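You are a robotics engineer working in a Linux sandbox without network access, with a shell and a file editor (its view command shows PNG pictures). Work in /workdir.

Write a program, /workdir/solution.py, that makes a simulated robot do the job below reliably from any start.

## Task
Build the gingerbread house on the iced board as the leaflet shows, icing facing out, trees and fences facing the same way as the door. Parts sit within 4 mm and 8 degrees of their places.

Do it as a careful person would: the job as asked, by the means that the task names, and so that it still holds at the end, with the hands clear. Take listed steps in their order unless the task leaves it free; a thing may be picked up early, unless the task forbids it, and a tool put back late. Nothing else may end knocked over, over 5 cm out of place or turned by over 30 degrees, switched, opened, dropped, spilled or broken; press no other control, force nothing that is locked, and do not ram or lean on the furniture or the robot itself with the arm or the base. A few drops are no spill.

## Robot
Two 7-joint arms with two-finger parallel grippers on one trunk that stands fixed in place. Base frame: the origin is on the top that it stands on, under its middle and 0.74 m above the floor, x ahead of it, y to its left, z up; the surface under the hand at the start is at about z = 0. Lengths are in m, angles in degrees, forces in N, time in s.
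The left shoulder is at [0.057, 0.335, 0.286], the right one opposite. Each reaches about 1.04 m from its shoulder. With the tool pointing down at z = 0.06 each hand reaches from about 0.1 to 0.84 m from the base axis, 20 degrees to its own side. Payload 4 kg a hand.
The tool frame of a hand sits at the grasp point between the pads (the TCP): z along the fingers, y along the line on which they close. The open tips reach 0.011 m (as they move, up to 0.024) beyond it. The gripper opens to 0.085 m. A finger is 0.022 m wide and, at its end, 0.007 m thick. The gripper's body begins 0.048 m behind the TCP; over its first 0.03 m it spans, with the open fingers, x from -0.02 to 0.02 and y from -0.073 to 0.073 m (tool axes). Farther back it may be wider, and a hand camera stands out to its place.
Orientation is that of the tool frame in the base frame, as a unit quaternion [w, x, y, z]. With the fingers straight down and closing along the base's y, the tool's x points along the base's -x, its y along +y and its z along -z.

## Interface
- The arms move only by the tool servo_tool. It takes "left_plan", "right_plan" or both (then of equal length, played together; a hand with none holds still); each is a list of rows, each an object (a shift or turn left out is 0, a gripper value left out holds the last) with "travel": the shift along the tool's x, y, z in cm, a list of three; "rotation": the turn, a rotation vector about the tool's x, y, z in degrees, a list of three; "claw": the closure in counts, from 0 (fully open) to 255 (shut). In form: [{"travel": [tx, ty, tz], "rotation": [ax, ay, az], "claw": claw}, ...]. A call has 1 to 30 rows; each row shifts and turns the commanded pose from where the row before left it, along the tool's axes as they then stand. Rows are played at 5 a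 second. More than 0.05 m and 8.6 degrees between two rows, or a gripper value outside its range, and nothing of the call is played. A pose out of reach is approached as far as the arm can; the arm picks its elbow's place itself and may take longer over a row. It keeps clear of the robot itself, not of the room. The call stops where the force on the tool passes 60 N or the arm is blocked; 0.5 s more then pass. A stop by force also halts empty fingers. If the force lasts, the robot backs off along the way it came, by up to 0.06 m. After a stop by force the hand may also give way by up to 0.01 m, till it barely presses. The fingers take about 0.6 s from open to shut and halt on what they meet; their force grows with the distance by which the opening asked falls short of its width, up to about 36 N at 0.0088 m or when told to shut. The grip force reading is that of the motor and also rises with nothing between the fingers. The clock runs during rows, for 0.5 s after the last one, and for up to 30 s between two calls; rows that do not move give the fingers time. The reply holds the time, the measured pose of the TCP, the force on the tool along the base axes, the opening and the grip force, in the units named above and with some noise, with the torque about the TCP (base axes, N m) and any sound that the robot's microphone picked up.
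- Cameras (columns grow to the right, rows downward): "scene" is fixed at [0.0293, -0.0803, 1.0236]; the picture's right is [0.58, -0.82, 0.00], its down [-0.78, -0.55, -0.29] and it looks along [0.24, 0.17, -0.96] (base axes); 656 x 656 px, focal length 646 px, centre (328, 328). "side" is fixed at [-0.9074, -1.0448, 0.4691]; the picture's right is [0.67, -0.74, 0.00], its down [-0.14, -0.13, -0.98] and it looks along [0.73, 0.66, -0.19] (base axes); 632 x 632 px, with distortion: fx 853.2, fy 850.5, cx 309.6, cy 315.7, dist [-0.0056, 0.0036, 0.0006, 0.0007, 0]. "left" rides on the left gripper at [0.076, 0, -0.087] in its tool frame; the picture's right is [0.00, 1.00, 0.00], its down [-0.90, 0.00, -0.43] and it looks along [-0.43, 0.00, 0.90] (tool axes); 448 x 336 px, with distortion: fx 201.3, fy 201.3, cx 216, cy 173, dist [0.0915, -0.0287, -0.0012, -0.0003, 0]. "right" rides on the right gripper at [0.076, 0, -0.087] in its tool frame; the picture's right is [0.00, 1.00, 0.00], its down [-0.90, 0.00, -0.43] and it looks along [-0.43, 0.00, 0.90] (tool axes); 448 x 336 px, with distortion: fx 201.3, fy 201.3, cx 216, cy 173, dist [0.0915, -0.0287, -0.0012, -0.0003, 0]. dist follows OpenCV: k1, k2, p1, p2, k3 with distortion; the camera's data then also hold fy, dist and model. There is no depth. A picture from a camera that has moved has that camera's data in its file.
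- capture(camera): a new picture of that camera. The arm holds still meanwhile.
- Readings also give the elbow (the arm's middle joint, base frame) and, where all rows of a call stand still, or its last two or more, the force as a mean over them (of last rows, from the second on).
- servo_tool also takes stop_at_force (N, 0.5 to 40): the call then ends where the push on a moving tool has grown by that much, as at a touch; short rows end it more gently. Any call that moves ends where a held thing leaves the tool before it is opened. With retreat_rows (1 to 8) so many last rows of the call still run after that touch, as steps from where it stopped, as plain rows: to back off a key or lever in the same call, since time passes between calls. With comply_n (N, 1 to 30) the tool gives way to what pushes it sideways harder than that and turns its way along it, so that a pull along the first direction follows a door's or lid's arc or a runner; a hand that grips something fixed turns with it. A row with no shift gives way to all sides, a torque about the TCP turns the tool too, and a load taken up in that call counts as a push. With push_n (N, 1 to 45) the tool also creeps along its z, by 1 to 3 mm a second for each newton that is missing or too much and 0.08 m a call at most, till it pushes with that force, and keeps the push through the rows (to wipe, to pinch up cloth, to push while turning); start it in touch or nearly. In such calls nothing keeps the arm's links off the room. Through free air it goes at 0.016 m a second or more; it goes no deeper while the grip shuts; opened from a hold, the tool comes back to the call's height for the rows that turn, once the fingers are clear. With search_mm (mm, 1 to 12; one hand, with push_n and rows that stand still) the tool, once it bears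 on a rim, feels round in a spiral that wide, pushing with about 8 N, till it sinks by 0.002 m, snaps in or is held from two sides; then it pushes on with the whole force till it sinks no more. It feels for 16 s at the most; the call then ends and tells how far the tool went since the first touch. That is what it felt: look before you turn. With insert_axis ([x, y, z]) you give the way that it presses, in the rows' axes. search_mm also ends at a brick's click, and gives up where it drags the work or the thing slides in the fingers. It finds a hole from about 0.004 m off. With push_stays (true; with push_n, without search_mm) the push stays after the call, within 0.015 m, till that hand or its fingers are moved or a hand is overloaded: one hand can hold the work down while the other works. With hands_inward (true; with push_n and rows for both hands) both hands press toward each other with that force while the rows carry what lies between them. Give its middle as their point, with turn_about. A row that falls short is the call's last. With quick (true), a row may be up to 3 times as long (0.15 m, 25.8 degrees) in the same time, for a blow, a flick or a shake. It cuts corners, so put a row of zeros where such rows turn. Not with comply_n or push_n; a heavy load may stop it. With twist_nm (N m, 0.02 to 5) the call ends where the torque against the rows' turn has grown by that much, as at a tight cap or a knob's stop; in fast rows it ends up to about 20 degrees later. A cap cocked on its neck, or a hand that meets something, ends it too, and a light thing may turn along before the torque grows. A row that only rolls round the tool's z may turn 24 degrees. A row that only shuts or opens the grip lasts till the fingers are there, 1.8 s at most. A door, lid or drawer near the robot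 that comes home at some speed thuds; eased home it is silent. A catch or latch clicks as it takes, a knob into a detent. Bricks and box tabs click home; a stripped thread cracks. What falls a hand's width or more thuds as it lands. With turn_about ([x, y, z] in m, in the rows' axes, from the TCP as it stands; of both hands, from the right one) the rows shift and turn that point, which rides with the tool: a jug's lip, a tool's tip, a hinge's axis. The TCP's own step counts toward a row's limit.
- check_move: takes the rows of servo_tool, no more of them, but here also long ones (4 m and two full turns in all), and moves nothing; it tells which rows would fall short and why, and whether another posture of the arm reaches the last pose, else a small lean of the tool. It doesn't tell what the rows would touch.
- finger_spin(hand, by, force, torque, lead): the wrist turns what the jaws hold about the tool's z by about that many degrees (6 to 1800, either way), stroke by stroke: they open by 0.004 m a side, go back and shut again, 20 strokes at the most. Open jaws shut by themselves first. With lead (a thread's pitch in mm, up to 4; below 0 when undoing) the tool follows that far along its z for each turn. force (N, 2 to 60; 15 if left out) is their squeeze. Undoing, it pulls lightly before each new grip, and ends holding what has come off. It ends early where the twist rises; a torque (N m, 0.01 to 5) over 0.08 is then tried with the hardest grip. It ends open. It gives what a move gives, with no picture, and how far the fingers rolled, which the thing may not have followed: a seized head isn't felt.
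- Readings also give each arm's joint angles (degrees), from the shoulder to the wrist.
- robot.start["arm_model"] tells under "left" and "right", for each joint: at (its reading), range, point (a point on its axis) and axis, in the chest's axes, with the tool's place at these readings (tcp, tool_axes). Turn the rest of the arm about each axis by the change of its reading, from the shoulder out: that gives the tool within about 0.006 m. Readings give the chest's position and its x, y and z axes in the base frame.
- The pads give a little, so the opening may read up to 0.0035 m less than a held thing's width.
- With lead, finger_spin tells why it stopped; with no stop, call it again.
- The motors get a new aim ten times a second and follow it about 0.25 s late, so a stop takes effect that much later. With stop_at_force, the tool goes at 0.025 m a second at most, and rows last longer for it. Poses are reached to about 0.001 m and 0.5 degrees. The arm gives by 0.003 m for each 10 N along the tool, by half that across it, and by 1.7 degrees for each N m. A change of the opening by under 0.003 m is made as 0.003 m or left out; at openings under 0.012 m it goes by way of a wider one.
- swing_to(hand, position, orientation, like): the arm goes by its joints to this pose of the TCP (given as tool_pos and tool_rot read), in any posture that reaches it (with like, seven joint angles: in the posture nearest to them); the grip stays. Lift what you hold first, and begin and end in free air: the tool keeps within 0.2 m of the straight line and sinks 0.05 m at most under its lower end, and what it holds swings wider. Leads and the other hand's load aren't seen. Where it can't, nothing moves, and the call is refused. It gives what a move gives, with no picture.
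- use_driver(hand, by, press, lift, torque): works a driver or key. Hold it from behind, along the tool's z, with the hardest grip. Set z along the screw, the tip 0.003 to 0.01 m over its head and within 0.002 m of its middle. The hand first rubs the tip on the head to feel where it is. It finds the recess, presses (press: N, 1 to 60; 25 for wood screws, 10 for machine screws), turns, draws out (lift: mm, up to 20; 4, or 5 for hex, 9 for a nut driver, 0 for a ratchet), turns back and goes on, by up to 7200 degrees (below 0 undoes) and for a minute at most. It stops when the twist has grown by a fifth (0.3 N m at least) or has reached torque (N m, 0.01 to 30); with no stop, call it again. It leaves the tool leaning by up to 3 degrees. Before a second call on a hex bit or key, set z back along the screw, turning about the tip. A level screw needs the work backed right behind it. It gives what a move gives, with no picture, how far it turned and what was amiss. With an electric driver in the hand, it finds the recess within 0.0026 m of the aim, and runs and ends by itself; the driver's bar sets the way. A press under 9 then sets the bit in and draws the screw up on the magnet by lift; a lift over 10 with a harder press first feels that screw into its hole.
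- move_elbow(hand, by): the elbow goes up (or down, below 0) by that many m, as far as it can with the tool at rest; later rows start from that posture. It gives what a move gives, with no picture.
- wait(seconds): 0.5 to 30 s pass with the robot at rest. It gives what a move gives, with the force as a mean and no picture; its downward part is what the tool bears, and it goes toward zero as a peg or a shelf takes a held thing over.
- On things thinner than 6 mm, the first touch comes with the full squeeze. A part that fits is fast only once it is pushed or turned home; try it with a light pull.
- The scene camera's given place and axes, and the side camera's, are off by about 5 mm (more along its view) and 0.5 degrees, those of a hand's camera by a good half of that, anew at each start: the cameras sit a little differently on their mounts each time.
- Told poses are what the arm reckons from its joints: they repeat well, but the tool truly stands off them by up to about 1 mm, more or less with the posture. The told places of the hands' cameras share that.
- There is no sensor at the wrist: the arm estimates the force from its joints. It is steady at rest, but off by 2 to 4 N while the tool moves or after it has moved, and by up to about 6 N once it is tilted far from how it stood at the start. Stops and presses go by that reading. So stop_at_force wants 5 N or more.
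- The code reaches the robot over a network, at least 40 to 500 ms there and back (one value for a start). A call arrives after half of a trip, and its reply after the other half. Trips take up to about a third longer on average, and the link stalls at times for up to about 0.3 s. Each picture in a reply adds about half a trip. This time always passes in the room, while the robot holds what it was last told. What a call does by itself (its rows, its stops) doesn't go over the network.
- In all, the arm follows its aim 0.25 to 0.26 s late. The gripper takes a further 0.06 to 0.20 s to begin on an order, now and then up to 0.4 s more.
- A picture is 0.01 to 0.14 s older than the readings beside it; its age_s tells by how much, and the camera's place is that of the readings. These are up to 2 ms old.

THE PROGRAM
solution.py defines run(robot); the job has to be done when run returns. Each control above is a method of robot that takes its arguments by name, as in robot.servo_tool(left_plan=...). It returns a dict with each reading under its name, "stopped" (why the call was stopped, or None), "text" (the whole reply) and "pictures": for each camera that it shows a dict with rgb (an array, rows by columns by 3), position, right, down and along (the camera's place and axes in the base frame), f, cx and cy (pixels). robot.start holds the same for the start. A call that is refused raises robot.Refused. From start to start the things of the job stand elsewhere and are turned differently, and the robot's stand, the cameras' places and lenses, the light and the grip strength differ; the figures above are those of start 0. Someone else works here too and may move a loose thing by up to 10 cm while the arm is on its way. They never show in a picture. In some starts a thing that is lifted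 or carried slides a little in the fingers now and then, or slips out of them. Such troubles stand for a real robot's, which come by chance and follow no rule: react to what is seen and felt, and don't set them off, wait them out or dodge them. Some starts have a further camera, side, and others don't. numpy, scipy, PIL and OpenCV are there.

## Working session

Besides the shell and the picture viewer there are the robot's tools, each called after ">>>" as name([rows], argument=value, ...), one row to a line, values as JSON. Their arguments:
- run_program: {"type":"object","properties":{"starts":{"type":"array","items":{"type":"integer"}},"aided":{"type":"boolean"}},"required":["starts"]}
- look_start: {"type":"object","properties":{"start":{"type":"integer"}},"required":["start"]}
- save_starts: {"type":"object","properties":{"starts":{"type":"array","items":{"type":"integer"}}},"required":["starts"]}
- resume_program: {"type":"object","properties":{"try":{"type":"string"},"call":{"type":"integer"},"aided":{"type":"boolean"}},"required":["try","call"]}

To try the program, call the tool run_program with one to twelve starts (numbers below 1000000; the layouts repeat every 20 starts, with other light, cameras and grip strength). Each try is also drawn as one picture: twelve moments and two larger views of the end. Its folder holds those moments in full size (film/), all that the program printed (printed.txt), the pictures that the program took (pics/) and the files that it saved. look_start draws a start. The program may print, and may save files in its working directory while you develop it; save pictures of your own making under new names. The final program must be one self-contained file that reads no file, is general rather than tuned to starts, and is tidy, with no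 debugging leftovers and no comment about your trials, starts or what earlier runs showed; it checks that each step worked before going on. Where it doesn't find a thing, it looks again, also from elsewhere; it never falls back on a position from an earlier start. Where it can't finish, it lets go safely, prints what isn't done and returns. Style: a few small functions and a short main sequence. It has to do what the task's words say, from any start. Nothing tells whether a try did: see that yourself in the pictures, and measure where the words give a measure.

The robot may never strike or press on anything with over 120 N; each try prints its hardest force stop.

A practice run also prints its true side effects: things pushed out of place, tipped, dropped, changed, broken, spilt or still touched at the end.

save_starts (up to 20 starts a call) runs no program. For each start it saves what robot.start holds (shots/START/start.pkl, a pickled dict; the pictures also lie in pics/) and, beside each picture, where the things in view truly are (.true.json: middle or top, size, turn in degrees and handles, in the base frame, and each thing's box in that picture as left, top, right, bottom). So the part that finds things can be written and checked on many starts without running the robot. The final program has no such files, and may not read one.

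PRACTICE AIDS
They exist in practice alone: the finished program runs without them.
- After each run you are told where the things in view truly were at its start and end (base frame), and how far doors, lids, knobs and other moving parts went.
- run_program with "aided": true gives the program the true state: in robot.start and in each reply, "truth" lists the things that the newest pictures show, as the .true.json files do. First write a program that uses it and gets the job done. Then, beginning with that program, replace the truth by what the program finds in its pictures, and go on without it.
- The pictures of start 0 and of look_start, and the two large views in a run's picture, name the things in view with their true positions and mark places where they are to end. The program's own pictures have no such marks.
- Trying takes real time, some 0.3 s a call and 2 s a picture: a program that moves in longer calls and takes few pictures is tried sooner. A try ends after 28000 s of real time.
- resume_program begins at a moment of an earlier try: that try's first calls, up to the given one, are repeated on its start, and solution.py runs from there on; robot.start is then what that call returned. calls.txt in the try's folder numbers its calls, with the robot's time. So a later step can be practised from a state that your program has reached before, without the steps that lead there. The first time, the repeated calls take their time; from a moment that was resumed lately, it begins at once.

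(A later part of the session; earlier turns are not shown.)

```bash
cd /workdir; ls runs | tail -20; ls runs/076_start132; cat runs/076_start134/say.txt | tail -80
```

```text
072_start171
072_start172
073_start121
074_start121
075_start122
075_start124
075_start128
075_start130
075_start133
075_start135
075_start139
075_start161
076_start124
076_start126
076_start127
076_start128
076_start130
076_start132
076_start134
076_start161
calls.txt
film.png
printed.txt
say.txt
solution.py
state1.pkl
state10.pkl
state11.pkl
state2.pkl
state3.pkl
state4.pkl
state5.pkl
state6.pkl
state7.pkl
state8.pkl
state9.pkl
1553 #806 p189     [in] [ 0.9 -0.3 -0.3] ypr [0.2 0.  0.1] F=[-2.2, -0.9, 0.2] gap=7.0 grip=2.0
1553 #808 p191   board [-0.1 -0.1  0. ] ypr [ 0.1 -0.  -0. ] [('56/58', '[0.  0.  0.1] ypr [-0. -0. -0.]'), ('44/44', '[ 0.   0.3 -0.2] ypr [ 0. -0.  0.]')]
1553 #808 p191   regard fence [-1.5 -0.2  1.2] ypr [0.  2.8 0. ] 34/35 
1553 #808 p191     at [-0.2 -0.   7.4] ypr [-0.3  2.7  0. ] F [-2.2, -0.9, 0.2] grip 2.0
1555 #809 p191     [seated] [ 0.  -0.  -1.1] ypr [ 0.2 -0.2 -0.1] F=[-0.1, 0.6, 1.6] gap=6.6 grip=2.4
1555 #811 p193   board [-0.1  0.1 -0. ] ypr [ 0. -0. -0.] [('52/54', '[-0. -0. -0.] ypr [ 0. -0. -0.]'), ('43/43', '[ 0.   0.3 -0.2] ypr [-0. -0.  0.]')]
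1555 #811 p193   regard fence [ 0.8  0.  -0.1] ypr [ 0.  -0.2  0. ] 29/31 
1555 #811 p193     at [-0.3 -0.3  0.9] ypr [-0.3 -0.  -0.1] F [-0.1, 0.6, 1.6] grip 2.4
1556 #812 p193     [open] [-0.  -0.   0.1] ypr [ 0.1 -0.2 -0.1] F=[-0.6, 1.1, 0.0] gap=12.9 grip=0.0
1557 #815 p195   board [ 0.4  0.1 -0. ] ypr [-0.2 -0.  -0. ] [('64/64', '[ 0. -0. -0.] ypr [-0.  -0.1 -0. ]'), ('45/45', '[-0.4  0.1 -0.1] ypr [ 0.1 -0.   0. ]')]
1557 #815 p195   regard fence [-0.1  0.3 -0.6] ypr [0.2 0.1 0.9] 95/96 
1557 #815 p195   PLACED left fence 0.7 mm 0.8 deg [-0.5 -0.2  0.3] ypr [0.1 0.1 0.7]
1557 #815 p195   PLACED left fence 0.7 mm 0.8 deg [-0.5 -0.2  0.3] ypr [0.1 0.1 0.7]
1557 #815 p195   TRUE 
1557 #815 p195 STEP right fence
1585 #823 p196   refit fence [-0.7  0.5 -0. ] ypr [-0.2  0.   0. ] 49/54 
1585 #823 p196   face True icing 0.79 red 0.00
1585 #823 p196   PLACED right fence 278.5 mm 2.7 deg [265.2  85.   -0.8] ypr [ 2.7 -0.  -0. ]
1585 #823 p196   plan left cost 9.7 tilt 8 [-4.7  0.  46.6] ypr [  0.  -8. 180.] [67. 54. -1. 61. -3. 57. 25.] [ 53.  29. -14. 116.  10.  33.  20.]
1619 #832 p197   refit fence [-1.7 -0.4  0. ] ypr [0.3 0.  0. ] 39/42 
1621 #833 p197     [around] [ 0.4 -0.   0.5] ypr [ 0.3 -0.1  0.2] F=[-0.6, 0.0, -1.4] gap=22.6 grip=0.0
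1625 #836 p197     pinch 0.0006666666666666666 0.007 0.2
1627 #838 p197     pinch 0.0006666666666666666 0.0066 0.6
1629 #840 p197     pinch 0.0006666666666666666 0.0066 1.9
1630 #842 p197     pinch 0.0006666666666666666 0.0066 3.2
1630 #842 p197     [shut] [ 0.3 -0.   0.6] ypr [ 0.3 -0.1  0.2] F=[-0.5, 0.0, -1.5] gap=6.6 grip=3.2
1632 #843 p197     [lifted] [0.5 0.1 0.5] ypr [ 0.3 -0.1  0.2] F=[1.6, -0.7, -1.7] gap=6.6 grip=3.0
1638 #846 p197     [entry] [-0.4 -0.1  0.2] ypr [-0.2  0.1 -0.1] F=[-0.2, 0.5, -0.5] gap=6.6 grip=2.9
1645 #849 p197   watch [ 0.17 -0.05  0.15] [ 34.  26.  20. 110. -30.  58.  89.]
1645 #851 p199   board [-0.2 -0.2 -0. ] ypr [ 0.2  0.  -0. ] [('65/65', '[-0. -0. -0.] ypr [ 0.  0. -0.]'), ('118/118', '[ 0.8  0.7 -0.3] ypr [ 0. -0.  0.]')]
1645 #851 p199   regard fence [-0.3 -0.3  2.2] ypr [ 0.  -0.2  0. ] 83/83 
1645 #851 p199     at [-2.6 -0.2 42.6] ypr [ 0.   4.7 -0.1] F [-0.2, 0.5, -0.5] grip 2.9
1647 #854 p201   board [0.  0.1 0. ] ypr [-0. -0. -0.] [('53/53', '[ 0.  -0.   0.1] ypr [ 0. -0.  0.]'), ('102/102', '[ 0.8  0.7 -0.1] ypr [ 0. -0. -0.]')]
1647 #854 p201   regard fence [-0.5 -0.1  0. ] ypr [-0.  -0.1  0. ] 61/64 
1647 #854 p201     at [-2.5 -0.  19.7] ypr [-0.1  5.  -0. ] F [-1.0, 0.9, -0.6] grip 3.1
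1650 #858 p201     [poised] [-0.5  0.1 -0.1] ypr [-0. -0. -0.] F=[-0.8, 1.2, -0.9] gap=6.6 grip=3.2
1653 #859 p201     [in] [ 0.4 -0.   0.1] ypr [-0.  -0.1 -0.1] F=[-2.0, -0.3, -2.9] gap=6.6 grip=3.4
1653 #861 p203   board [ 0.2 -0.2  0. ] ypr [ 0.1 -0.   0. ] [('47/47', '[-0. -0.  0.] ypr [0. 0. 0.]'), ('95/95', '[ 0.6  0.8 -0.1] ypr [-0. -0.  0.]')]
1653 #861 p203   regard fence [-1.  -0.2 -0.2] ypr [-0.   2.1  0. ] 25/25 
1653 #861 p203     at [-1.2  0.3  5.5] ypr [-0.1  2.2 -0.1] F [-2.0, -0.3, -2.9] grip 3.4
1654 #862 p203     [seated] [ 0.1  0.  -0.4] ypr [-0.  -0.1 -0.1] F=[0.0, -0.8, -0.1] gap=6.6 grip=3.0
1654 #864 p205   board [0.1 0.  0. ] ypr [-0.1  0.  -0. ] [('46/46', '[-0. -0.  0.] ypr [ 0. -0.  0.]'), ('92/93', '[ 0.5  0.8 -0.1] ypr [ 0. -0.  0.]')]
1654 #864 p205   regard fence [ 0.5 -0.2  0. ] ypr [-0.  -0.2  0. ] 23/23 
1654 #864 p205     at [-1.   0.2  0.7] ypr [ 0.  -0.2 -0.1] F [0.0, -0.8, -0.1] grip 3.0
1655 #865 p205     [open] [-0.   0.1 -0.3] ypr [-0.1  0.  -0.1] F=[0.0, 0.0, -1.8] gap=12.9 grip=0.1
1656 #868 p207   board [-0.2  0.2  0. ] ypr [ 0.1  0.  -0. ] [('60/60', '[ 0.  -0.1  0.3] ypr [ 0.  0. -0.]'), ('97/97', '[ 0.7  0.6 -0.1] ypr [-0.1 -0.   0. ]')]
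1656 #868 p207   regard fence [ 0.1 -0.2 -0.1] ypr [ 0.2  0.4 -0.3] 69/69 
1656 #868 p207   PLACED right fence 1.0 mm 0.5 deg [-0.9 -0.3  0.6] ypr [ 0.1  0.1 -0.5]
1656 #868 p207   PLACED right fence 1.0 mm 0.5 deg [-0.9 -0.3  0.6] ypr [ 0.1  0.1 -0.5]
1656 #868 p207   TRUE 
1694 #882 p210   board [-0.2  0.4  0. ] ypr [-0.1 -0.  -0. ] [('90/90', '[-0.2  0.   0.3] ypr [-0.  0. -0.]'), ('114/114', '[-0.  -0.4  0.1] ypr [-0. -0.  0.]'), ('93/93', '[ 1.5  0.1 -0.4] ypr [ 0. -0. -0.]')]
1694 #882 p210   over gable [-0.2  0.4  0.2] ypr [0.2 0.2 0.4] 24/25 
1694 #882 p210   over gable [-0.2 -0.3 -0.3] ypr [0.1 0.1 0.1] 26/27 
1694 #882 p210   over wall [0. 0. 0.] ypr [ 0.  0. -0.] 0/0 
1694 #882 p210   over wall [ 0.  0. -0.] ypr [ 0.  0. -0.] 0/0 
1694 #882 p210   over roof slab [ 0.1 -0.1 -0.7] ypr [-0.   0.2 -1. ] 97/149 
1694 #882 p210   over roof slab [-0.  -0.7  0.3] ypr [ 0.1 -0.  -1.1] 90/132 
1694 #882 p210   over chimney [ 0.7  1.5 -0.3] ypr [0.8 0.3 2.1] 56/99 
1694 #882 p210   over tree [-0.8  0.8  0.7] ypr [ 0.8 -0.8 -0.2] 109/134 
1694 #882 p210   over tree [ 0.3  0.7 -0.1] ypr [-0.5 -0.   0.6] 126/151 
1694 #882 p210   over lollipop [ 0.4 -0.3 -0.1] ypr [ 0.  -0.3  0. ] 81/87 
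1694 #882 p210   over fence [-0.  -0.1  0.3] ypr [-0.1 -0.  -0.7] 147/151 
1694 #882 p210   over fence [ 0.1 -0.2  0.1] ypr [ 0.  -0.1 -0.4] 146/150 
1694 #882 p210   PLACED left roof slab 1.3 mm 1.2 deg [0.3 1.3 0.3] ypr [-0.6  0.7  0.7]
1694 #882 p210   PLACED right roof slab 1.2 mm 1.4 deg [ 0.  -1.5  0.1] ypr [-0.6 -0.6 -1.1]
1694 #882 p210   PLACED chimney 0.7 mm 0.5 deg [ 0.5  0.1 -0.3] ypr [-0.3  0.2  0.4]
1694 #882 p210   PLACED lollipop [ 0.5  -0.38  0.16]
1704 #888 p210 cpu 343
1704 #888 p210   PLACED door gable 0.9 mm 0.5 deg [-0.7  0.7 -0.6] ypr [0.2 0.1 0.4]
1704 #888 p210   PLACED window gable 1.2 mm 0.7 deg [-1.2  0.3 -0.7] ypr [-0.2  0.2  0.6]
1704 #888 p210   PLACED left wall 0.9 mm 1.0 deg [ 0.2  1.2 -0.3] ypr [0.8 0.2 0.6]
1704 #888 p210   PLACED right wall 0.9 mm 1.1 deg [-0.2  1.2 -0.3] ypr [-0.8 -0.1  0.7]
1704 #888 p210   PLACED left roof slab 1.3 mm 1.2 deg [0.3 1.3 0.3] ypr [-0.6  0.7  0.7]
1704 #888 p210   PLACED right roof slab 1.2 mm 1.4 deg [ 0.  -1.5  0.1] ypr [-0.6 -0.6 -1.1]
1704 #888 p210   PLACED chimney 0.7 mm 0.5 deg [ 0.5  0.1 -0.3] ypr [-0.3  0.2  0.4]
1704 #888 p210   PLACED left tree 1.3 mm 1.5 deg [-0.3  0.1 -1.2] ypr [-1.4  0.5  0.3]
1704 #888 p210   PLACED right tree 1.7 mm 0.7 deg [ 0.5  0.  -1.6] ypr [ 0.6 -0.1  0.2]
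1704 #888 p210   PLACED lollipop [ 0.5  -0.38  0.16]
1704 #888 p210   PLACED left fence 0.9 mm 0.1 deg [-0.5 -0.4  0.6] ypr [-0.   0.1  0.1]
1704 #888 p210   PLACED right fence 1.1 mm 0.9 deg [-0.8 -0.5  0.7] ypr [ 0.1  0.  -0.9]
```

```bash
cd /workdir/dev; cp ../solution.py final_v6.py; mkdir -p old/077; cp p?_*.py old/077/; cd ..; grep -n "STEP\|left the\|slip\|Trouble\|TROUBLE" runs/076_start134/say.txt | head -30; cat runs/076_start134/printed.txt | head -20
```

```text
1:   0 #0 p0 STEP door gable
50: 166 #84 p30 STEP window gable
85: 238 #130 p42 STEP left wall
109: 326 #174 p50   !! right stopped in row 1 (right hand): the held thing left the tool; the commanded pose is now the measured one []
110: 326 #174 p50 TROUBLE the right arm was stopped: stopped in row 1 (right hand): the held thing left the tool; the commanded pose is now the measured one
157: 549 #276 p77 STEP right wall
191: 627 #321 p89 STEP left roof slab
241: 754 #402 p102 STEP right roof slab
284: 865 #471 p112 STEP chimney
320: 933 #526 p122 STEP left tree
356:1012 #574 p134 STEP right tree
390:1096 #621 p146 STEP lollipop
414:1262 #679 p154 TROUBLE dropped by the test
456:1458 #763 p183 STEP left fence
491:1557 #815 p195 STEP right fence
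 326 #174 p50   !! right stopped in row 1 (right hand): the held thing left the tool; the commanded pose is no
left wall: the right arm was stopped: stopped in row 1 (right hand): the held thing left the tool; the commanded pose is now the measured one
 695 #352 p94   !! right stopped in row 10 (right hand): the force on the tool changed by as much as was asked
 695 #352 p94   FELT -0.0 piece z 1.0 [155.2 214.3  17.9] ypr [  5.8  15.  179.9]
 803 #421 p104   !! left stopped in row 6 (left hand): the force on the tool changed by as much as was asked; 
 803 #421 p104   FELT 0.1 piece z 0.9 [218.1 364.9  19.3] ypr [  -8.3   30.3 -180. ]
lollipop: dropped by the test
1704 #888 p210 cpu 343
The house is built.
```

```bash
cd /workdir; sed -n 1,700p solution.py
```

```text
"""Build the gingerbread house on the iced board.

The cameras are trued up against the board, and the pieces are found by laying their known outlines on the pictures.
Then, in the leaflet's order, one hand takes each piece with a light grip and sets it in its seat while the other
hand's camera watches. Each piece is measured before and after it is let go, and the whole house once more at the end.
"""
from contextlib import contextmanager
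from dataclasses import dataclass
from functools import lru_cache
from itertools import islice, product

import cv2
import numpy as np
from scipy.ndimage import map_coordinates
from scipy.spatial import cKDTree
from scipy.spatial.transform import Rotation

MM = 0.001
UP = np.array([0.0, 0.0, 1.0])
inv = np.linalg.inv
norm = np.linalg.norm


# ---------------------------------------------------------------- poses

def unit(v):
    return np.asarray(v, float) / (norm(v, axis=-1, keepdims=True) + 1e-12)


def frame(axes=np.eye(3), origin=(0, 0, 0)):
    T = np.eye(4)
    T[:3, :3], T[:3, 3] = axes, origin
    return T


def shift(x=0.0, y=0.0, z=0.0):
    return frame(origin=(x, y, z))


def turn(axis, degrees):
    return frame(Rotation.from_euler(axis, degrees, degrees=True).as_matrix())


def motion(twist):
    """The pose that a shift and a rotation vector stand for."""
    return frame(Rotation.from_rotvec(twist[3:]).as_matrix(), twist[:3])


def twist_of(T):
    return np.r_[T[:3, 3], Rotation.from_matrix(T[:3, :3]).as_rotvec()]


def adjoint(T):
    R = T[:3, :3]
    return np.block([[R, np.cross(T[:3, 3], R.T).T], [np.zeros((3, 3)), R]])


def carry(T, points):
    return np.asarray(points) @ T[:3, :3].T + T[:3, 3]


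def apart(A, B):
    """Distance (m) and angle (degrees) between two poses."""
    d = twist_of(inv(A) @ B)
    return norm(d[:3]), np.degrees(norm(d[3:]))


def spread(mm, degrees):
    """Six standard deviations of a pose."""
    return np.r_[np.broadcast_to(mm, 3) * MM, np.radians(np.broadcast_to(degrees, 3))]


DOWN = turn("y", 180)
LYING = turn("x", 90)


# ---------------------------------------------------------------- shapes

def rectangle(x0, x1, z0, z1):
    return [(x0, z0), (x1, z0), (x1, z1), (x0, z1)]


def circle(radius, x=0, z=0):
    angles = np.radians(np.arange(0, 360, 30))
    return np.c_[x + radius * np.cos(angles), z + radius * np.sin(angles)]


def mirrored(right_half):
    return right_half + [(-x, z) for x, z in right_half[::-1] if x]


class Prism:
    """An outline (x, z in mm, anticlockwise) drawn out along y, with rounded edges."""

    def __init__(self, outline, thickness, colour=None, radius=0.6, place=np.eye(4)):
        self.colour, self.radius, self.place = colour, radius * MM, place
        outline = np.array(outline, float) * MM
        along = unit(np.roll(outline, -1, 0) - outline)
        self.normals = np.c_[along[:, 1], -along[:, 0]]
        before = np.roll(self.normals, 1, 0)
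        mitre = (self.normals + before) / (1 + (self.normals * before).sum(1, keepdims=True))
        self.core = outline - self.radius * mitre
        self.half = thickness * MM / 2 - self.radius
        self.corners = carry(place, [[(x, y, z) for x, z in outline] for y in np.array([-0.5, 0.5]) * thickness * MM])

    def edges(self, step):
        """Rows of point, direction and the two normals that meet there, along all convex edges."""
        rows, y = [], np.array([0.0, 1.0, 0.0])
        core, normals = np.insert(self.core, 1, 0, 1), np.insert(self.normals, 1, 0, 1)
        for i, (a, b) in enumerate(zip(core, np.roll(core, -1, 0))):
            lines = [(a + s * self.half * y, b + s * self.half * y, normals[i], s * y) for s in (-1, 1)]
            if np.cross(normals[i], normals[i - 1])[1] > 0:
                lines.append((a - self.half * y, a + self.half * y, normals[i - 1], normals[i]))
            for p, q, first, second in lines:
                n = int(np.ceil(norm(q - p) / step))
                rows += [(p + (q - p) * (k + 0.5) / n, unit(q - p), first, second) for k in range(n)]
        rows = np.array(rows) @ self.place[:3, :3].T
        rows[:, 0] += self.place[:3, 3]
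        return rows

    def distance(self, points):
        """Signed distance of points from the surface."""
        p = carry(inv(self.place), points)
        side = np.roll(self.core, -1, 0) - self.core
        w = p[:, None, ::2] - self.core
        t = np.clip((w * side).sum(2) / (side * side).sum(1), 0, 1)
        across = norm(w - t[..., None] * side, axis=2).min(1)
        spans = (w[..., 1] >= 0) != (w[..., 1] >= side[:, 1])
        left = (side[:, 0] * w[..., 1] > side[:, 1] * w[..., 0]) == (side[:, 1] > 0)
        across[(spans & left).sum(1) % 2 == 1] *= -1
        d = np.c_[across, abs(p[:, 1]) - self.half]
        return norm(d.clip(0), axis=1) + d.max(1).clip(max=0) - self.radius


class Shape:
    def __init__(self, *prisms, step=2.5):
        self.prisms = prisms
        edges = [p.edges(step * MM) for p in prisms]
        self.edges = np.concatenate(edges)
        self.radii = np.concatenate([[p.radius] * len(e) for p, e in zip(prisms, edges)])
        self.colours = np.concatenate([[p.colour] * len(e) for p, e in zip(prisms, edges)])
        self.outward = unit(self.edges[:, 2] + self.edges[:, 3])
        self.skin = self.edges[:, 0] + self.radii[:, None] * self.outward
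        self.low, self.high = self.skin.min(0), self.skin.max(0)
        self.middle, self.colour = (self.low + self.high) / 2, prisms[0].colour

    def distance(self, points):
        return np.min([p.distance(points) for p in self.prisms], axis=0)

    def filling(self, step, depth=0.0):
        """A grid of points that lie at least this deep inside."""
        counts = np.round((self.high - self.low) / step).clip(1).astype(int)
        grid = self.low + (np.indices(counts).reshape(3, -1).T + 0.5) / counts * (self.high - self.low)
        return grid[self.distance(grid) < -depth]

    def probes(self, count=70):
        """Pairs of points just inside and just outside, and the colour inside."""
        pick = np.random.default_rng(0).permutation(len(self.skin))[:count]
        skin, out = self.skin[pick], self.outward[pick]
        return skin - 3.5 * MM * out, skin + 6 * MM * out, self.colours[pick]

    def rim(self, eye):
        """The outline as seen from eye: points, outward normals and colours."""
        point, along, first, second = self.edges.transpose(1, 0, 2)
        sight = unit(point - eye)
        on = ((first * sight).sum(1) > 0) != ((second * sight).sum(1) > 0)
        out = unit(np.cross(sight, along))
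        out *= np.sign((out * (first + second)).sum(1))[:, None]
        return (point + self.radii[:, None] * out)[on], out[on], along[on], self.colours[on]


class Sheet(Shape):
    """A white thing that is known by the edges in one of its faces: rows of point, outward normal and direction."""

    def __init__(self, prism, marks, margin):
        super().__init__(prism, step=20)
        self.marks, self.margin = np.array(marks).transpose(1, 0, 2), margin * MM

    def rim(self, eye):
        return (*self.marks, np.full(self.marks.shape[1], "white"))

    def probes(self, count=110):
        points, out, _ = self.marks[:, np.random.default_rng(0).permutation(self.marks.shape[1])[:count]]
        return points - self.margin * out, points + self.margin * out, np.full(len(points), "white")


def border(x, y, width, depth, sign, step=4):
    """Marks round a rectangle (mm) that is white inside (sign 1) or outside (sign -1)."""
    rows = []
    for out in np.array([(1, 0, 0), (-1, 0, 0), (0, 1, 0), (0, -1, 0)]):
        along = out[[1, 0, 2]]
        reach, length = abs(out) @ (width, depth, 0) / 2, abs(along) @ (width, depth, 0) / 2
        for t in np.linspace(2 - length, length - 2, int(2 * length / step) + 1):
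            rows.append((((x, y, 0) + out * reach + along * t) * MM, out * sign, along))
    return rows


def iced_board():
    """The origin is the middle of its top, and the fences stand at -y."""
    cuts = [(0, 35, 90.6, 97.6), (26, -52, 6.5, 6.5), (-66, -52, 19, 7.6), (66, -52, 19, 7.6),
            (-52, -94, 61, 7.6), (52, -94, 61, 7.6)]
    marks = border(0, 0, 196, 224, 1) + border(0, 35, 75.4, 82.4, 1) + [m for cut in cuts for m in border(*cut, -1)]
    return Sheet(Prism(rectangle(-98, 98, -18, 0), 224, "white"), marks, 4.2)


def leaflet():
    """The origin is the middle of its lower edge, and it leans toward +x."""
    lean = turn("y", -60.5)[:3, :3]
    marks = [np.array(m) @ lean.T for m in border(152, 0, 304, 420, 1, 8) if m[0][0] < 0.2]
    return Sheet(Prism([(0, 0), (193, 0), (150, 265)], 420, "white"), marks, 8)


class Hold:
    """An upright tool pose at a place for the pads, the width there, and the tool's leans about its closing axis.

    The finger tips stay above floor. Lengths are given in mm, and the place is that on the piece posed as in rest.
    """

    def __init__(self, place, width, leans, floor=-1000, cost=0.0, heading=0, rest=np.eye(4)):
        self.pose = inv(rest) @ shift(*np.array(place) * MM) @ turn("z", heading) @ DOWN
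        self.width, self.leans, self.floor, self.cost = width * MM, leans, floor * MM, cost


def both_ways(*leans):
    return tuple(sorted({0, *leans, *(-lean for lean in leans)}))


class Part(Shape):
    """A kind of piece, with its origin under its middle and z up as it stands in the house.

    makeshifts: holds that only serve to lay it elsewhere; sunk: how deep (mm) it sits in the board; rest: how it
    stands or lies at first.
    """

    def __init__(self, name, prisms, holds, makeshifts=(), sunk=0, rest=np.eye(4)):
        super().__init__(*prisms)
        self.name, self.holds, self.makeshifts, self.rest = name, holds, list(makeshifts), rest
        self.sunk, self.flat = sunk * MM, len(prisms) == 1 and sunk > 0


class Plate(Part):
    """A flat biscuit that stands in a rack, with its icing toward -y."""

    def __init__(self, name, right_half, places, colour="brown"):
        holds = [Hold((x, 0, z), 7, both_ways(8, 16, 30), 15, 0.3 * rank) for rank, (x, z) in enumerate(places)]
        super().__init__(name, [Prism(mirrored(right_half), 7, colour)], holds, sunk=12, rest=shift(z=6 * MM))


def gumdrop(x, colour):
    return Prism(np.r_[circle(9, x, 15)[:7], circle(9, x, 9)[6:], [(x + 9, 9)]], 18, colour, 8.6)


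class Lollipop(Part):
    """A ball on a stick. The stick is as pale as the board, so its edges are known by any contrast."""
    ball = 57 * MM * UP

    def __init__(self):
        rest = shift(z=11 * MM) @ turn("y", 82) @ shift(z=-57 * MM)
        prisms = [Prism(circle(11, 0, 57), 22, "red", 10.5), Prism(circle(3), 47, "white", 0.3, shift(z=23.5 * MM) @ LYING)]
        ball = Hold((0, 0, 11), 22, both_ways(10, 22, 29, 37, 44, 52, 59, 66), rest=rest)
        stick = [Hold((-x, 0, 10 - x / 7), 6, both_ways(10, 20, 35), cost=x / 19, rest=rest) for x in (28, 39, 50)]
        ends = [Hold((-23, -lean / 10, 7), 68, [lean], cost=3, heading=90, rest=rest) for lean in both_ways(10, 20, 30)]
        askew = [Hold((0, 0, 11), 22, both_ways(15, 30, 45), cost=2, heading=heading, rest=rest) for heading in (25, -25)]
        super().__init__("lollipop", prisms, [ball], stick + askew + ends, 12, rest)

    def probes(self):
        ring = np.insert(circle(MM), 0, 0, 1)
        stick, side = np.outer(np.linspace(4, 39, 8) * MM, UP), np.resize([(0, 9 * MM, 0), (0, -9 * MM, 0)], (8, 3))
        inside, outside = np.r_[self.ball + 6 * ring, stick], np.r_[self.ball + 17 * ring, stick + side]
        return inside, outside, np.repeat(["red", "white"], [len(ring), len(stick)])

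    def rim(self, eye):
        centre = self.ball
        side = unit(np.cross(eye, UP))
        below = unit(np.cross(centre - eye, side))
        angles = np.radians(np.arange(40, 321, 14))[:, None]
        ball = np.cos(angles) * below * -np.sign(below[2]) + np.sin(angles) * side
        stick = [(z * MM * UP + 3 * MM * s * side, s * side, UP) for z in range(2, 44, 2) for s in (1, -1)]
        end = unit(np.cross(side, UP)) * np.sign(np.cross(side, UP) @ eye) * np.sign(eye[2])
        tip = [(2.2 * MM * unit(end + t * side), -UP, np.cross(UP, unit(end + t * side))) for t in (-0.5, 0, 0.5)]
        rows = np.r_[np.stack([centre + 11 * MM * ball, ball, np.cross(ball, unit(centre - eye))], 1), stick, tip]
        return (*rows.transpose(1, 0, 2), np.where(np.arange(len(rows)) < len(ball), "red", "any"))


class Wall(Plate):
    """Between the gables its outline is brown on brown, so the bars of its two windows count as edges too."""

    def __init__(self):
        super().__init__("wall", [(41, 0), (41, 64)], [(0, 48)])
        x, z, steps = np.array([1.0, 0, 0]), UP, (-7, -5, -3, 3, 5, 7)
        self.bars = np.array([((np.array([middle, -3.8, 36]) + bar * across + step * along) * MM, across, along)
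                              for middle in (-19.3, 19.3) for across, along, pitch in ((x, z, 10), (z, x, 11))
                              for bar in (-pitch, 0, pitch) for step in steps]).transpose(1, 0, 2)

    def rim(self, eye):
        outline = super().rim(eye)
        if unit(eye - self.middle)[1] > -0.55:
            return outline
        return [np.concatenate(pair) for pair in zip(outline, (*self.bars, np.full(self.bars.shape[1], "icing")))]


GABLE = Plate("gable", [(45, 0), (45, 46), (56.5, 56.5), (61.3, 62.2), (56.6, 66.2), (52, 61), (0, 104.7)], [(0, 82)])
WALL = Wall()
TREE = Plate("tree", [(9, 0), (9, 18), (21, 18), (14, 35), (16, 35), (9, 51), (11, 51), (0, 70)], [(0, 48), (0, 56)], "green")
FENCE = Plate("fence", [(30, 0), (30, 33), (24, 38), (18, 33), (12, 38), (6, 33), (0, 38)],
              [(0, 28), (0, 34), (-12, 34), (12, 34)])
SLAB = Part("roof slab",
            [Prism(rectangle(-59, 59, 0, 7), 66, "brown"), gumdrop(-42, "yellow"), gumdrop(0, "red"), gumdrop(42, "yellow")],
            [Hold((0, 0, 4), 66, both_ways(15, 30, 45), 2.2)],
            [Hold((0, 0, 8), 17, both_ways(12, 24), 8.5, 2, heading) for heading in (0, 45, 90, 135)])
CHIMNEY = Part("chimney", [Prism([(0, 13), (16, 0), (16, 38), (-16, 38), (-16, 0)], 22, "red")],
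               [Hold((0, 0, 27), 22, both_ways(15, 30, 45), 16), Hold((0, 0, 27), 32, both_ways(15, 30, 45), 16, 0.3, 90)])
LOLLIPOP = Lollipop()
BOARD = iced_board()
LEAFLET = leaflet()
WINDOW_WALL = Shape(Prism([(193, 0), (400, 0), (400, 1200), (150, 1200), (150, 280), (193, 280)], 3000), step=900)
UNSEEN = Shape(Prism([(-900, 0), (400, 0), (400, 280), (130, 280), (35, 115), (-900, 115)], 3000), step=900)
POST = Shape(Prism(circle(58), 70, place=shift(z=0.035) @ LYING),
             Prism([(-110, 60), (78, 60), (78, 112), (10, 112), (-120, 900), (-170, 900)], 52), step=900)


def reach_of_tips(gap):
    """How far the finger tips stand beyond the TCP at this opening."""
    return np.sqrt(0.05715 ** 2 - (gap / 2 - 0.0049) ** 2) - 0.0332


@lru_cache(None)
def gripper(gap_mm):
    """Fingers, links and palm in the tool frame."""
    y, z = gap_mm / 2, reach_of_tips(gap_mm * MM) / MM
< truncated lines 331-424 >
...f b.shape.colour in alike or norm(b.middle - eye) < reach])
        return mask + self.covered([b for b in bodies if carry(inv(T), b.middle)[1] < 0], 2) if shape is WALL else mask

    def likeness(self, colour):
        """How much each pixel looks like a colour, 0 to 1."""
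        if not self.maps:
            rgb = cv2.GaussianBlur(self.rgb, (0, 0), 0.6) / self.camera.white.astype(np.float32)
            r, g, b = np.log(rgb + 5).transpose(2, 0, 1)
            u, v = r - g, b - g
            self.maps = {
                "brown": ramp(u, 0.27, 0.42) * ramp(u + v, 0.48, 0.34) * ramp(u + v, -0.3, -0.12),
                "red": ramp(u, 0.32, 0.5) * ramp(u + 1.5 * v, 0.08, 0.26),
                "green": ramp(u, -0.08, -0.28) * ramp(v, -0.1, -0.3),
                "yellow": ramp(u + v, -0.35, -0.6) * ramp(u, -0.05, 0.08),
                "white": rgb.min(2) / np.percentile(rgb.min(2), 98),
                "wood": ramp(u, 0.04, 0.09) * ramp(u, 0.36, 0.28) * ramp(v, -0.03, -0.08) * ramp(v, -0.5, -0.4),
            }
        return self.maps[colour]

    def bare(self):
        """How much each pixel looks like the bare table."""
        r, g, b = np.log(cv2.GaussianBlur(self.rgb, (0, 0), 1.2) + 5).transpose(2, 0, 1)
        wood = (self.likeness("wood") > 0.9) & (self.likeness("white") < 0.6) & (self.covered([]) == 0)
        if wood.sum() < 500:
            return self.likeness("wood").astype(np.float32)
        off = np.hypot(r - g - np.median((r - g)[wood]), b - g - np.median((b - g)[wood]))
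        return (ramp(off, 0.075, 0.05) * (g < np.median(g[wood]) + 0.45)).astype(np.float32)

    def filled(self, colour):
        """The likeness with the thin lines of icing closed."""
        image = self.likeness(colour).astype(np.float32)
        if colour in ("brown", "green", "red"):
            return cv2.morphologyEx(image, cv2.MORPH_CLOSE, np.ones((5, 5), np.uint8))
        return image.clip(max=1)


def sample(image, pixels, order=1):
    return map_coordinates(image, np.moveaxis(pixels[..., ::-1], -1, 0), order=order, mode="nearest")


def find_edges(shot, colour, pixels, normals, reach):
    """Where each normal leaves the colour, in pixels from its start, and whether it clearly does."""
    steps = np.arange(-reach - 2.5, reach + 2.6, 0.5)
    line = pixels[:, None] + steps[:, None] * normals[:, None]
    if colour == "any":
        profile = np.stack([np.log(sample(shot.rgb[..., c], line) + 5) for c in range(3)], -1)
    else:
        profile = sample(shot.likeness(colour), line)
    three = (profile[:, :-2] + profile[:, 1:-1] + profile[:, 2:]) / 3
    fall, sharp, steps = three[:, :-6] - three[:, 6:], profile[:, 3:-5] - profile[:, 5:-3], steps[4:-4]
    if colour == "any":
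        fall, sharp = np.sqrt(norm(fall, axis=2)), np.sqrt(norm(sharp, axis=2))
    best = np.argmax((fall + 0.5 * sharp) * (1 - 0.3 * abs(steps) / reach), axis=1)
    clear = fall[np.arange(len(best)), best] > (0.15 if colour == "white" else 0.4)
    offset = steps[best]
    for _ in range(2):
        line = pixels[:, None] + (offset[:, None] + np.linspace(-2, 2, 9))[..., None] * normals[:, None]
        rgb = np.stack([sample(shot.rgb[..., c], line) for c in range(3)], -1)
        contrast = rgb[:, 0] - rgb[:, -1]
        share = ((rgb - rgb[:, -1:]) * contrast[:, None]).sum(2) / ((contrast ** 2).sum(1)[:, None] + 1)
        offset = offset + (share[:, 1:-1].sum(1) / 2 - 1.75).clip(-0.8, 0.8)
    return offset, clear


def find_icing(shot, pixels, normals, reach):
    """Where each normal crosses a line of icing, in pixels from its start, and whether it clearly does."""
    steps = np.arange(-reach - 2, reach + 2.1, 0.5)
    profile = sample(shot.rgb[..., 2], pixels[:, None] + steps[:, None] * normals[:, None]) + 5
    windows = np.lib.stride_tricks.sliding_window_view(profile, 9, axis=1)
    ridge = np.log(windows[..., 3:6].mean(2) / windows[..., [0, -1]].max(2))
    rows, best = np.arange(len(pixels)), np.argmax(ridge * (1 - 0.3 * abs(steps[4:-4]) / reach), axis=1)
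    mass = (windows[rows, best] - windows[rows, best][:, [0, -1]].max(1, keepdims=True)).clip(1e-3)
    return steps[4:-4][best] + mass @ np.linspace(-2, 2, 9) / mass.sum(1), ridge[rows, best] > 0.25


def visible_rim(shot, shape, T, mask, floor):
    """Of the outline that nothing hides: pixels, normals, colours, how far a twist moves each along its normal, and
    how much each counts, which is little on an edge that is seen end on."""
    eye = carry(inv(T), shot.pose[:3, 3])
    points, out, along, colours = shape.rim(eye)
    pixels = shot.pixels(points, T)
    tangent = unit(shot.pixels(points + 1e-4 * along, T) - pixels)
    normals = tangent[:, ::-1] * [1, -1]
    normals *= np.sign(((shot.pixels(points + 1e-4 * out, T) - pixels) * normals).sum(1))[:, None]
    slope = np.stack([((shot.pixels(points + 1e-5 * e, T) - pixels) * normals).sum(1) for e in np.eye(3)], 1) / 1e-5
    worth = ramp(norm(np.cross(along, unit(points - eye)), axis=1), 0.1, 0.6)
    free = (sample(mask, pixels, 0) <= (colours == "icing")) & (carry(T, points)[:, 2] > floor)
    return pixels[free], normals[free], colours[free], np.c_[slope, np.cross(points, slope)][free], worth[free]


def equations(jacobian, colours, offset, weight):
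    """Normal equations for a small motion, allowing for the whole outline looking a little swollen or shrunk."""
    rows = np.c_[jacobian, colours != "icing", offset]
    sums = rows.T * weight @ rows
    sums -= np.outer(sums[6], sums[6]) / (sums[6, 6] + 0.4 ** -2)
    return sums[:6, :6], sums[:6, 7]


def measure(shot, shape, T, mask, reach, floor=-1.0):
    """Normal equations for moving the shape onto its edges, and counts of edges met and due."""
    pixels, normals, colours, jacobian, worth = visible_rim(shot, shape, T, mask, floor)
    offset, clear = np.zeros(len(pixels)), np.zeros(len(pixels), bool)
    for colour in set(colours):
        own = colours == colour
        lines = pixels[own], normals[own], reach
        offset[own], clear[own] = find_icing(shot, *lines) if colour == "icing" else find_edges(shot, colour, *lines)
    weight = worth * clear / (1 + (offset / (0.3 * reach)) ** 2) / (0.5 * reach) ** 2
    return *equations(jacobian, colours, offset, weight), worth[clear & (abs(offset) < 1.2)].sum(), worth.sum()


def loosened(hessian, gradient, shot, T, slack):
    """The same equations, allowing for the camera's pose being a little off in this shot."""
    to_shape = adjoint(inv(T) @ shot.pose)
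    damp = inv(np.eye(6) + hessian @ to_shape @ np.diag(slack ** 2) @ to_shape.T)
    return damp @ hessian, damp @ gradient


SLACK = spread(0.3, 0.06)


def prior_for(shape, sigma):
    to_centre = adjoint(shift(*-shape.middle))
    return to_centre.T @ np.diag(sigma ** -2.0) @ to_centre


@dataclass
class Match:
    """A fitted pose, with the numbers of outline points that meet an edge and that are in view."""
    pose: np.ndarray = None
    met: float = 0
    due: float = 0

    @property
    def share(self):
        return self.met / max(self.due, 12)

    @property
    def evidence(self):
        return self.met - 0.5 * (self.due - self.met)


def fit(shots, shape, guess, sigma, bodies=(), reaches=(6, 4, 3, 2, 1.5, 1.5), floor=-1.0, slack=SLACK):
    """The pose near a guess (sigma: in the shape's axes) that lays the outline on the pictures' edges."""
    masks = [shot.hiding(shape, guess, bodies) for shot in shots]
    T, prior = guess, prior_for(shape, sigma)
    for reach in reaches:
        hessian, gradient, met, due = prior.copy(), prior @ twist_of(inv(T) @ guess), 0, 0
        for shot, mask in zip(shots, masks):
            h, g, m, d = measure(shot, shape, T, mask, reach, floor)
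            h, g = loosened(h, g, shot, T, slack)
            hessian, gradient, met, due = hessian + h, gradient + g, met + m, due + d
        T = T @ motion(np.linalg.solve(hessian, gradient))
    return Match(T, met, due)


def best_fit(shots, shape, guesses, sigma, bodies=(), **options):
    """The best match from several first guesses."""
    fits = [fit(shots, shape, T, sigma, bodies, **options) for T in guesses]
    return max(fits, key=lambda found: found.evidence, default=Match())


def insight(shot, shape, T, room):
    """How much a picture would tell about the pose of a shape on the board, as a normal matrix."""
    *_, colours, jacobian, worth = visible_rim(shot, shape, T, shot.hiding(shape, T, room.pieces()), room.icing)
    return equations(jacobian, colours, np.zeros(len(colours)), worth)[0]


def face_colours(shot, piece, bodies):
    """Of the face that a flat piece shows: whether it is the -y one, whether it is iced, and whether it has a red door."""
    eye = carry(inv(piece.pose), shot.pose[:3, 3])
    points = piece.shape.filling(2 * MM, 2.4 * MM) * [1, 0, 1] + [0, np.sign(eye[1]) * 3.5 * MM, 0]
    pixels = shot.pixels(points, piece.pose)
    nearer = [b for b in bodies if carry(inv(piece.pose), b.middle)[1] * np.sign(eye[1]) > 0.01]
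    free = (sample(shot.covered(nearer, 1), pixels, 0) == 0) & (points[:, 2] > piece.shape.sunk + 3 * MM)
    door = free & (abs(points[:, 0]) < 8 * MM) & (abs(points[:, 2] - 31 * MM) < 9 * MM)
    icing = (sample(shot.likeness(piece.shape.colour), pixels[free]) < 0.6).sum() / max(free.sum(), 1)
    red = (sample(shot.likeness("red"), pixels[door]) > 0.5).sum() / max(door.sum(), 1)
    return eye[1] < 0, icing, red


def calibrate(shots, board):
    """Adjust the cameras' mounts and the board's pose to all these pictures of the board."""
    cameras = list(dict.fromkeys(shot.camera for shot in shots))
    masks, guess = [shot.covered([]) for shot in shots], board
    prior = np.concatenate([spread([20, 20, 0.7], [0.1, 0.1, 5])] + [c.doubt for c in cameras]) ** -2.0
    for reach in (9, 7, 5, 3, 2, 1.5, 1.5):
        drift = np.concatenate([twist_of(inv(board) @ guess)] + [-twist_of(c.mount) for c in cameras])
        hessian, gradient = np.diag(prior), prior * drift
        for shot, mask in zip(shots, masks):
            h, g = loosened(*measure(shot, BOARD, board, mask, reach)[:2], shot, board, SLACK)
            link, k = np.eye(6, len(prior)), 6 + 6 * cameras.index(shot.camera)
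            link[:, k:k + 6] = -adjoint(inv(board) @ shot.pose)
            hessian, gradient = hessian + link.T @ h @ link, gradient + link.T @ g
        steps = np.linalg.solve(hessian, gradient).reshape(-1, 6)
        board = board @ motion(steps[0])
        for camera, step in zip(cameras, steps[1:]):
            camera.mount = camera.mount @ motion(step)
    return board


def balance_white(shots, board):
    """Take each camera's white from the board."""
    for camera in {shot.camera for shot in shots}:
        colours = []
        for shot in (shot for shot in shots if shot.camera is camera):
            pixels = shot.pixels(BOARD.probes()[0], board)
            pixels = pixels[sample(shot.covered([]), pixels, 0) == 0]
            colours.append(np.column_stack([sample(shot.rgb[..., c], pixels) for c in range(3)]))
            shot.maps = {}
        colours = np.concatenate(colours)
        if len(colours) > 20:
            camera.white = np.median(colours, axis=0) / np.median(colours[:, 1])


CELL = 3 * MM
TABLE = np.stack(np.meshgrid(np.arange(-0.2, 0.85, CELL), np.arange(-0.8, 0.8, CELL), indexing="ij"), -1)


class Overlay:
    """Several pictures laid over each other on level planes above the table."""

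    def __init__(self, shots, bodies=()):
        self.shots, self.layers = shots, {}
        self.clear = [1.0 - shot.covered(bodies, 1).astype(np.float32) for shot in shots]

    def votes(self, images, z):
        """Per cell at this height: the sum of the images over the views that see it, and their number."""
        total, count = 0, 0
        coarse, cells = np.insert(TABLE[::4, ::4], 2, z, axis=-1), np.indices(TABLE.shape[:2], np.float32)[::-1] / 4
        for shot, image, clear in zip(self.shots, images, self.clear):
            pixels = cv2.remap(shot.pixels(coarse).astype(np.float32), *cells, cv2.INTER_LINEAR, borderMode=cv2.BORDER_REPLICATE)
            seen = cv2.remap(clear, pixels, None, cv2.INTER_NEAREST)
            total, count = total + seen * cv2.remap(image, pixels, None, cv2.INTER_LINEAR), count + seen
        return total, count

    def layer(self, colour, z):
        key = colour, round(z / 0.006) * 0.006
        if key not in self.layers:
            total, count = self.votes([shot.filled(colour) for shot in self.shots], key[1])
            self.layers[key] = (total / count.clip(min(1.5, len(self.shots)))) ** 2
        return self.layers[key]

    def whiteness(self, points):
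        """The share of these points' sightings in which they look white."""
        white = [sample(shot.likeness("white"), shot.pixels(points))[sample(clear, shot.pixels(points), 0) > 0]
                 for shot, clear in zip(self.shots, self.clear)]
        return ramp(np.concatenate(white), 0.4, 0.6).sum() / max(sum(map(len, white)), 1)

    def clutter(self):
        """Points up to a hand's height at which most of the views do not see the bare table."""
        images, points, standing = [shot.bare() for shot in self.shots], [], True
        for z in np.arange(0.006, 0.11, 0.012):
            total, count = self.votes(images, z)
            standing = standing & (total < 0.4 * count)
            solid = cv2.morphologyEx(standing.astype(np.uint8), cv2.MORPH_OPEN, np.ones((4, 4), np.uint8))[::2, ::2] > 0
            points.append(np.insert(TABLE[::2, ::2][solid], 2, z, 1))
        return np.concatenate(points)

    def search(self, shape, rest, count, floor=0.0, angles=np.arange(0, 360, 5), where=True):
        """The likeliest poses of a shape that lies as in rest, at any place and heading."""
        inside, outside, colours = shape.probes()
        centre = carry(rest, shape.middle) * [1, 1, 0]
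        inside, outside = carry(rest, inside) - centre, carry(rest, outside) - centre
        keep = inside[:, 2] > floor
        inside, outside, colours = inside[keep], outside[keep], colours[keep]
        core = np.argmin(norm(inside[:, :2], axis=1) + (colours != shape.colour))
        near = np.ones((2 * int(norm(inside[core, :2]) / CELL) + 1,) * 2, np.uint8)
        likely = (cv2.dilate(self.layer(colours[core], inside[core, 2]), near) > 0.3) & where
        likely[:50], likely[-40:], likely[:, :50], likely[:, -50:] = 0, 0, 0, 0
        if likely.sum() > 12000:
            likely[::2], likely[:, ::2] = 0, 0
        cells = np.flatnonzero(likely)
        turns, score = np.array([turn("z", a)[:2, :3] for a in angles]), np.zeros((len(angles), len(cells)), np.float32)
        for points, weight in ((inside, 1.0), (outside, -1.0)):
            for point, colour in zip(points, colours):
                offsets = np.round(turns @ point / CELL).astype(int) @ [TABLE.shape[1], 1]
                score += weight / len(points) * self.layer(colour, max(point[2], 0)).take(cells + offsets[:, None], mode="clip")
```

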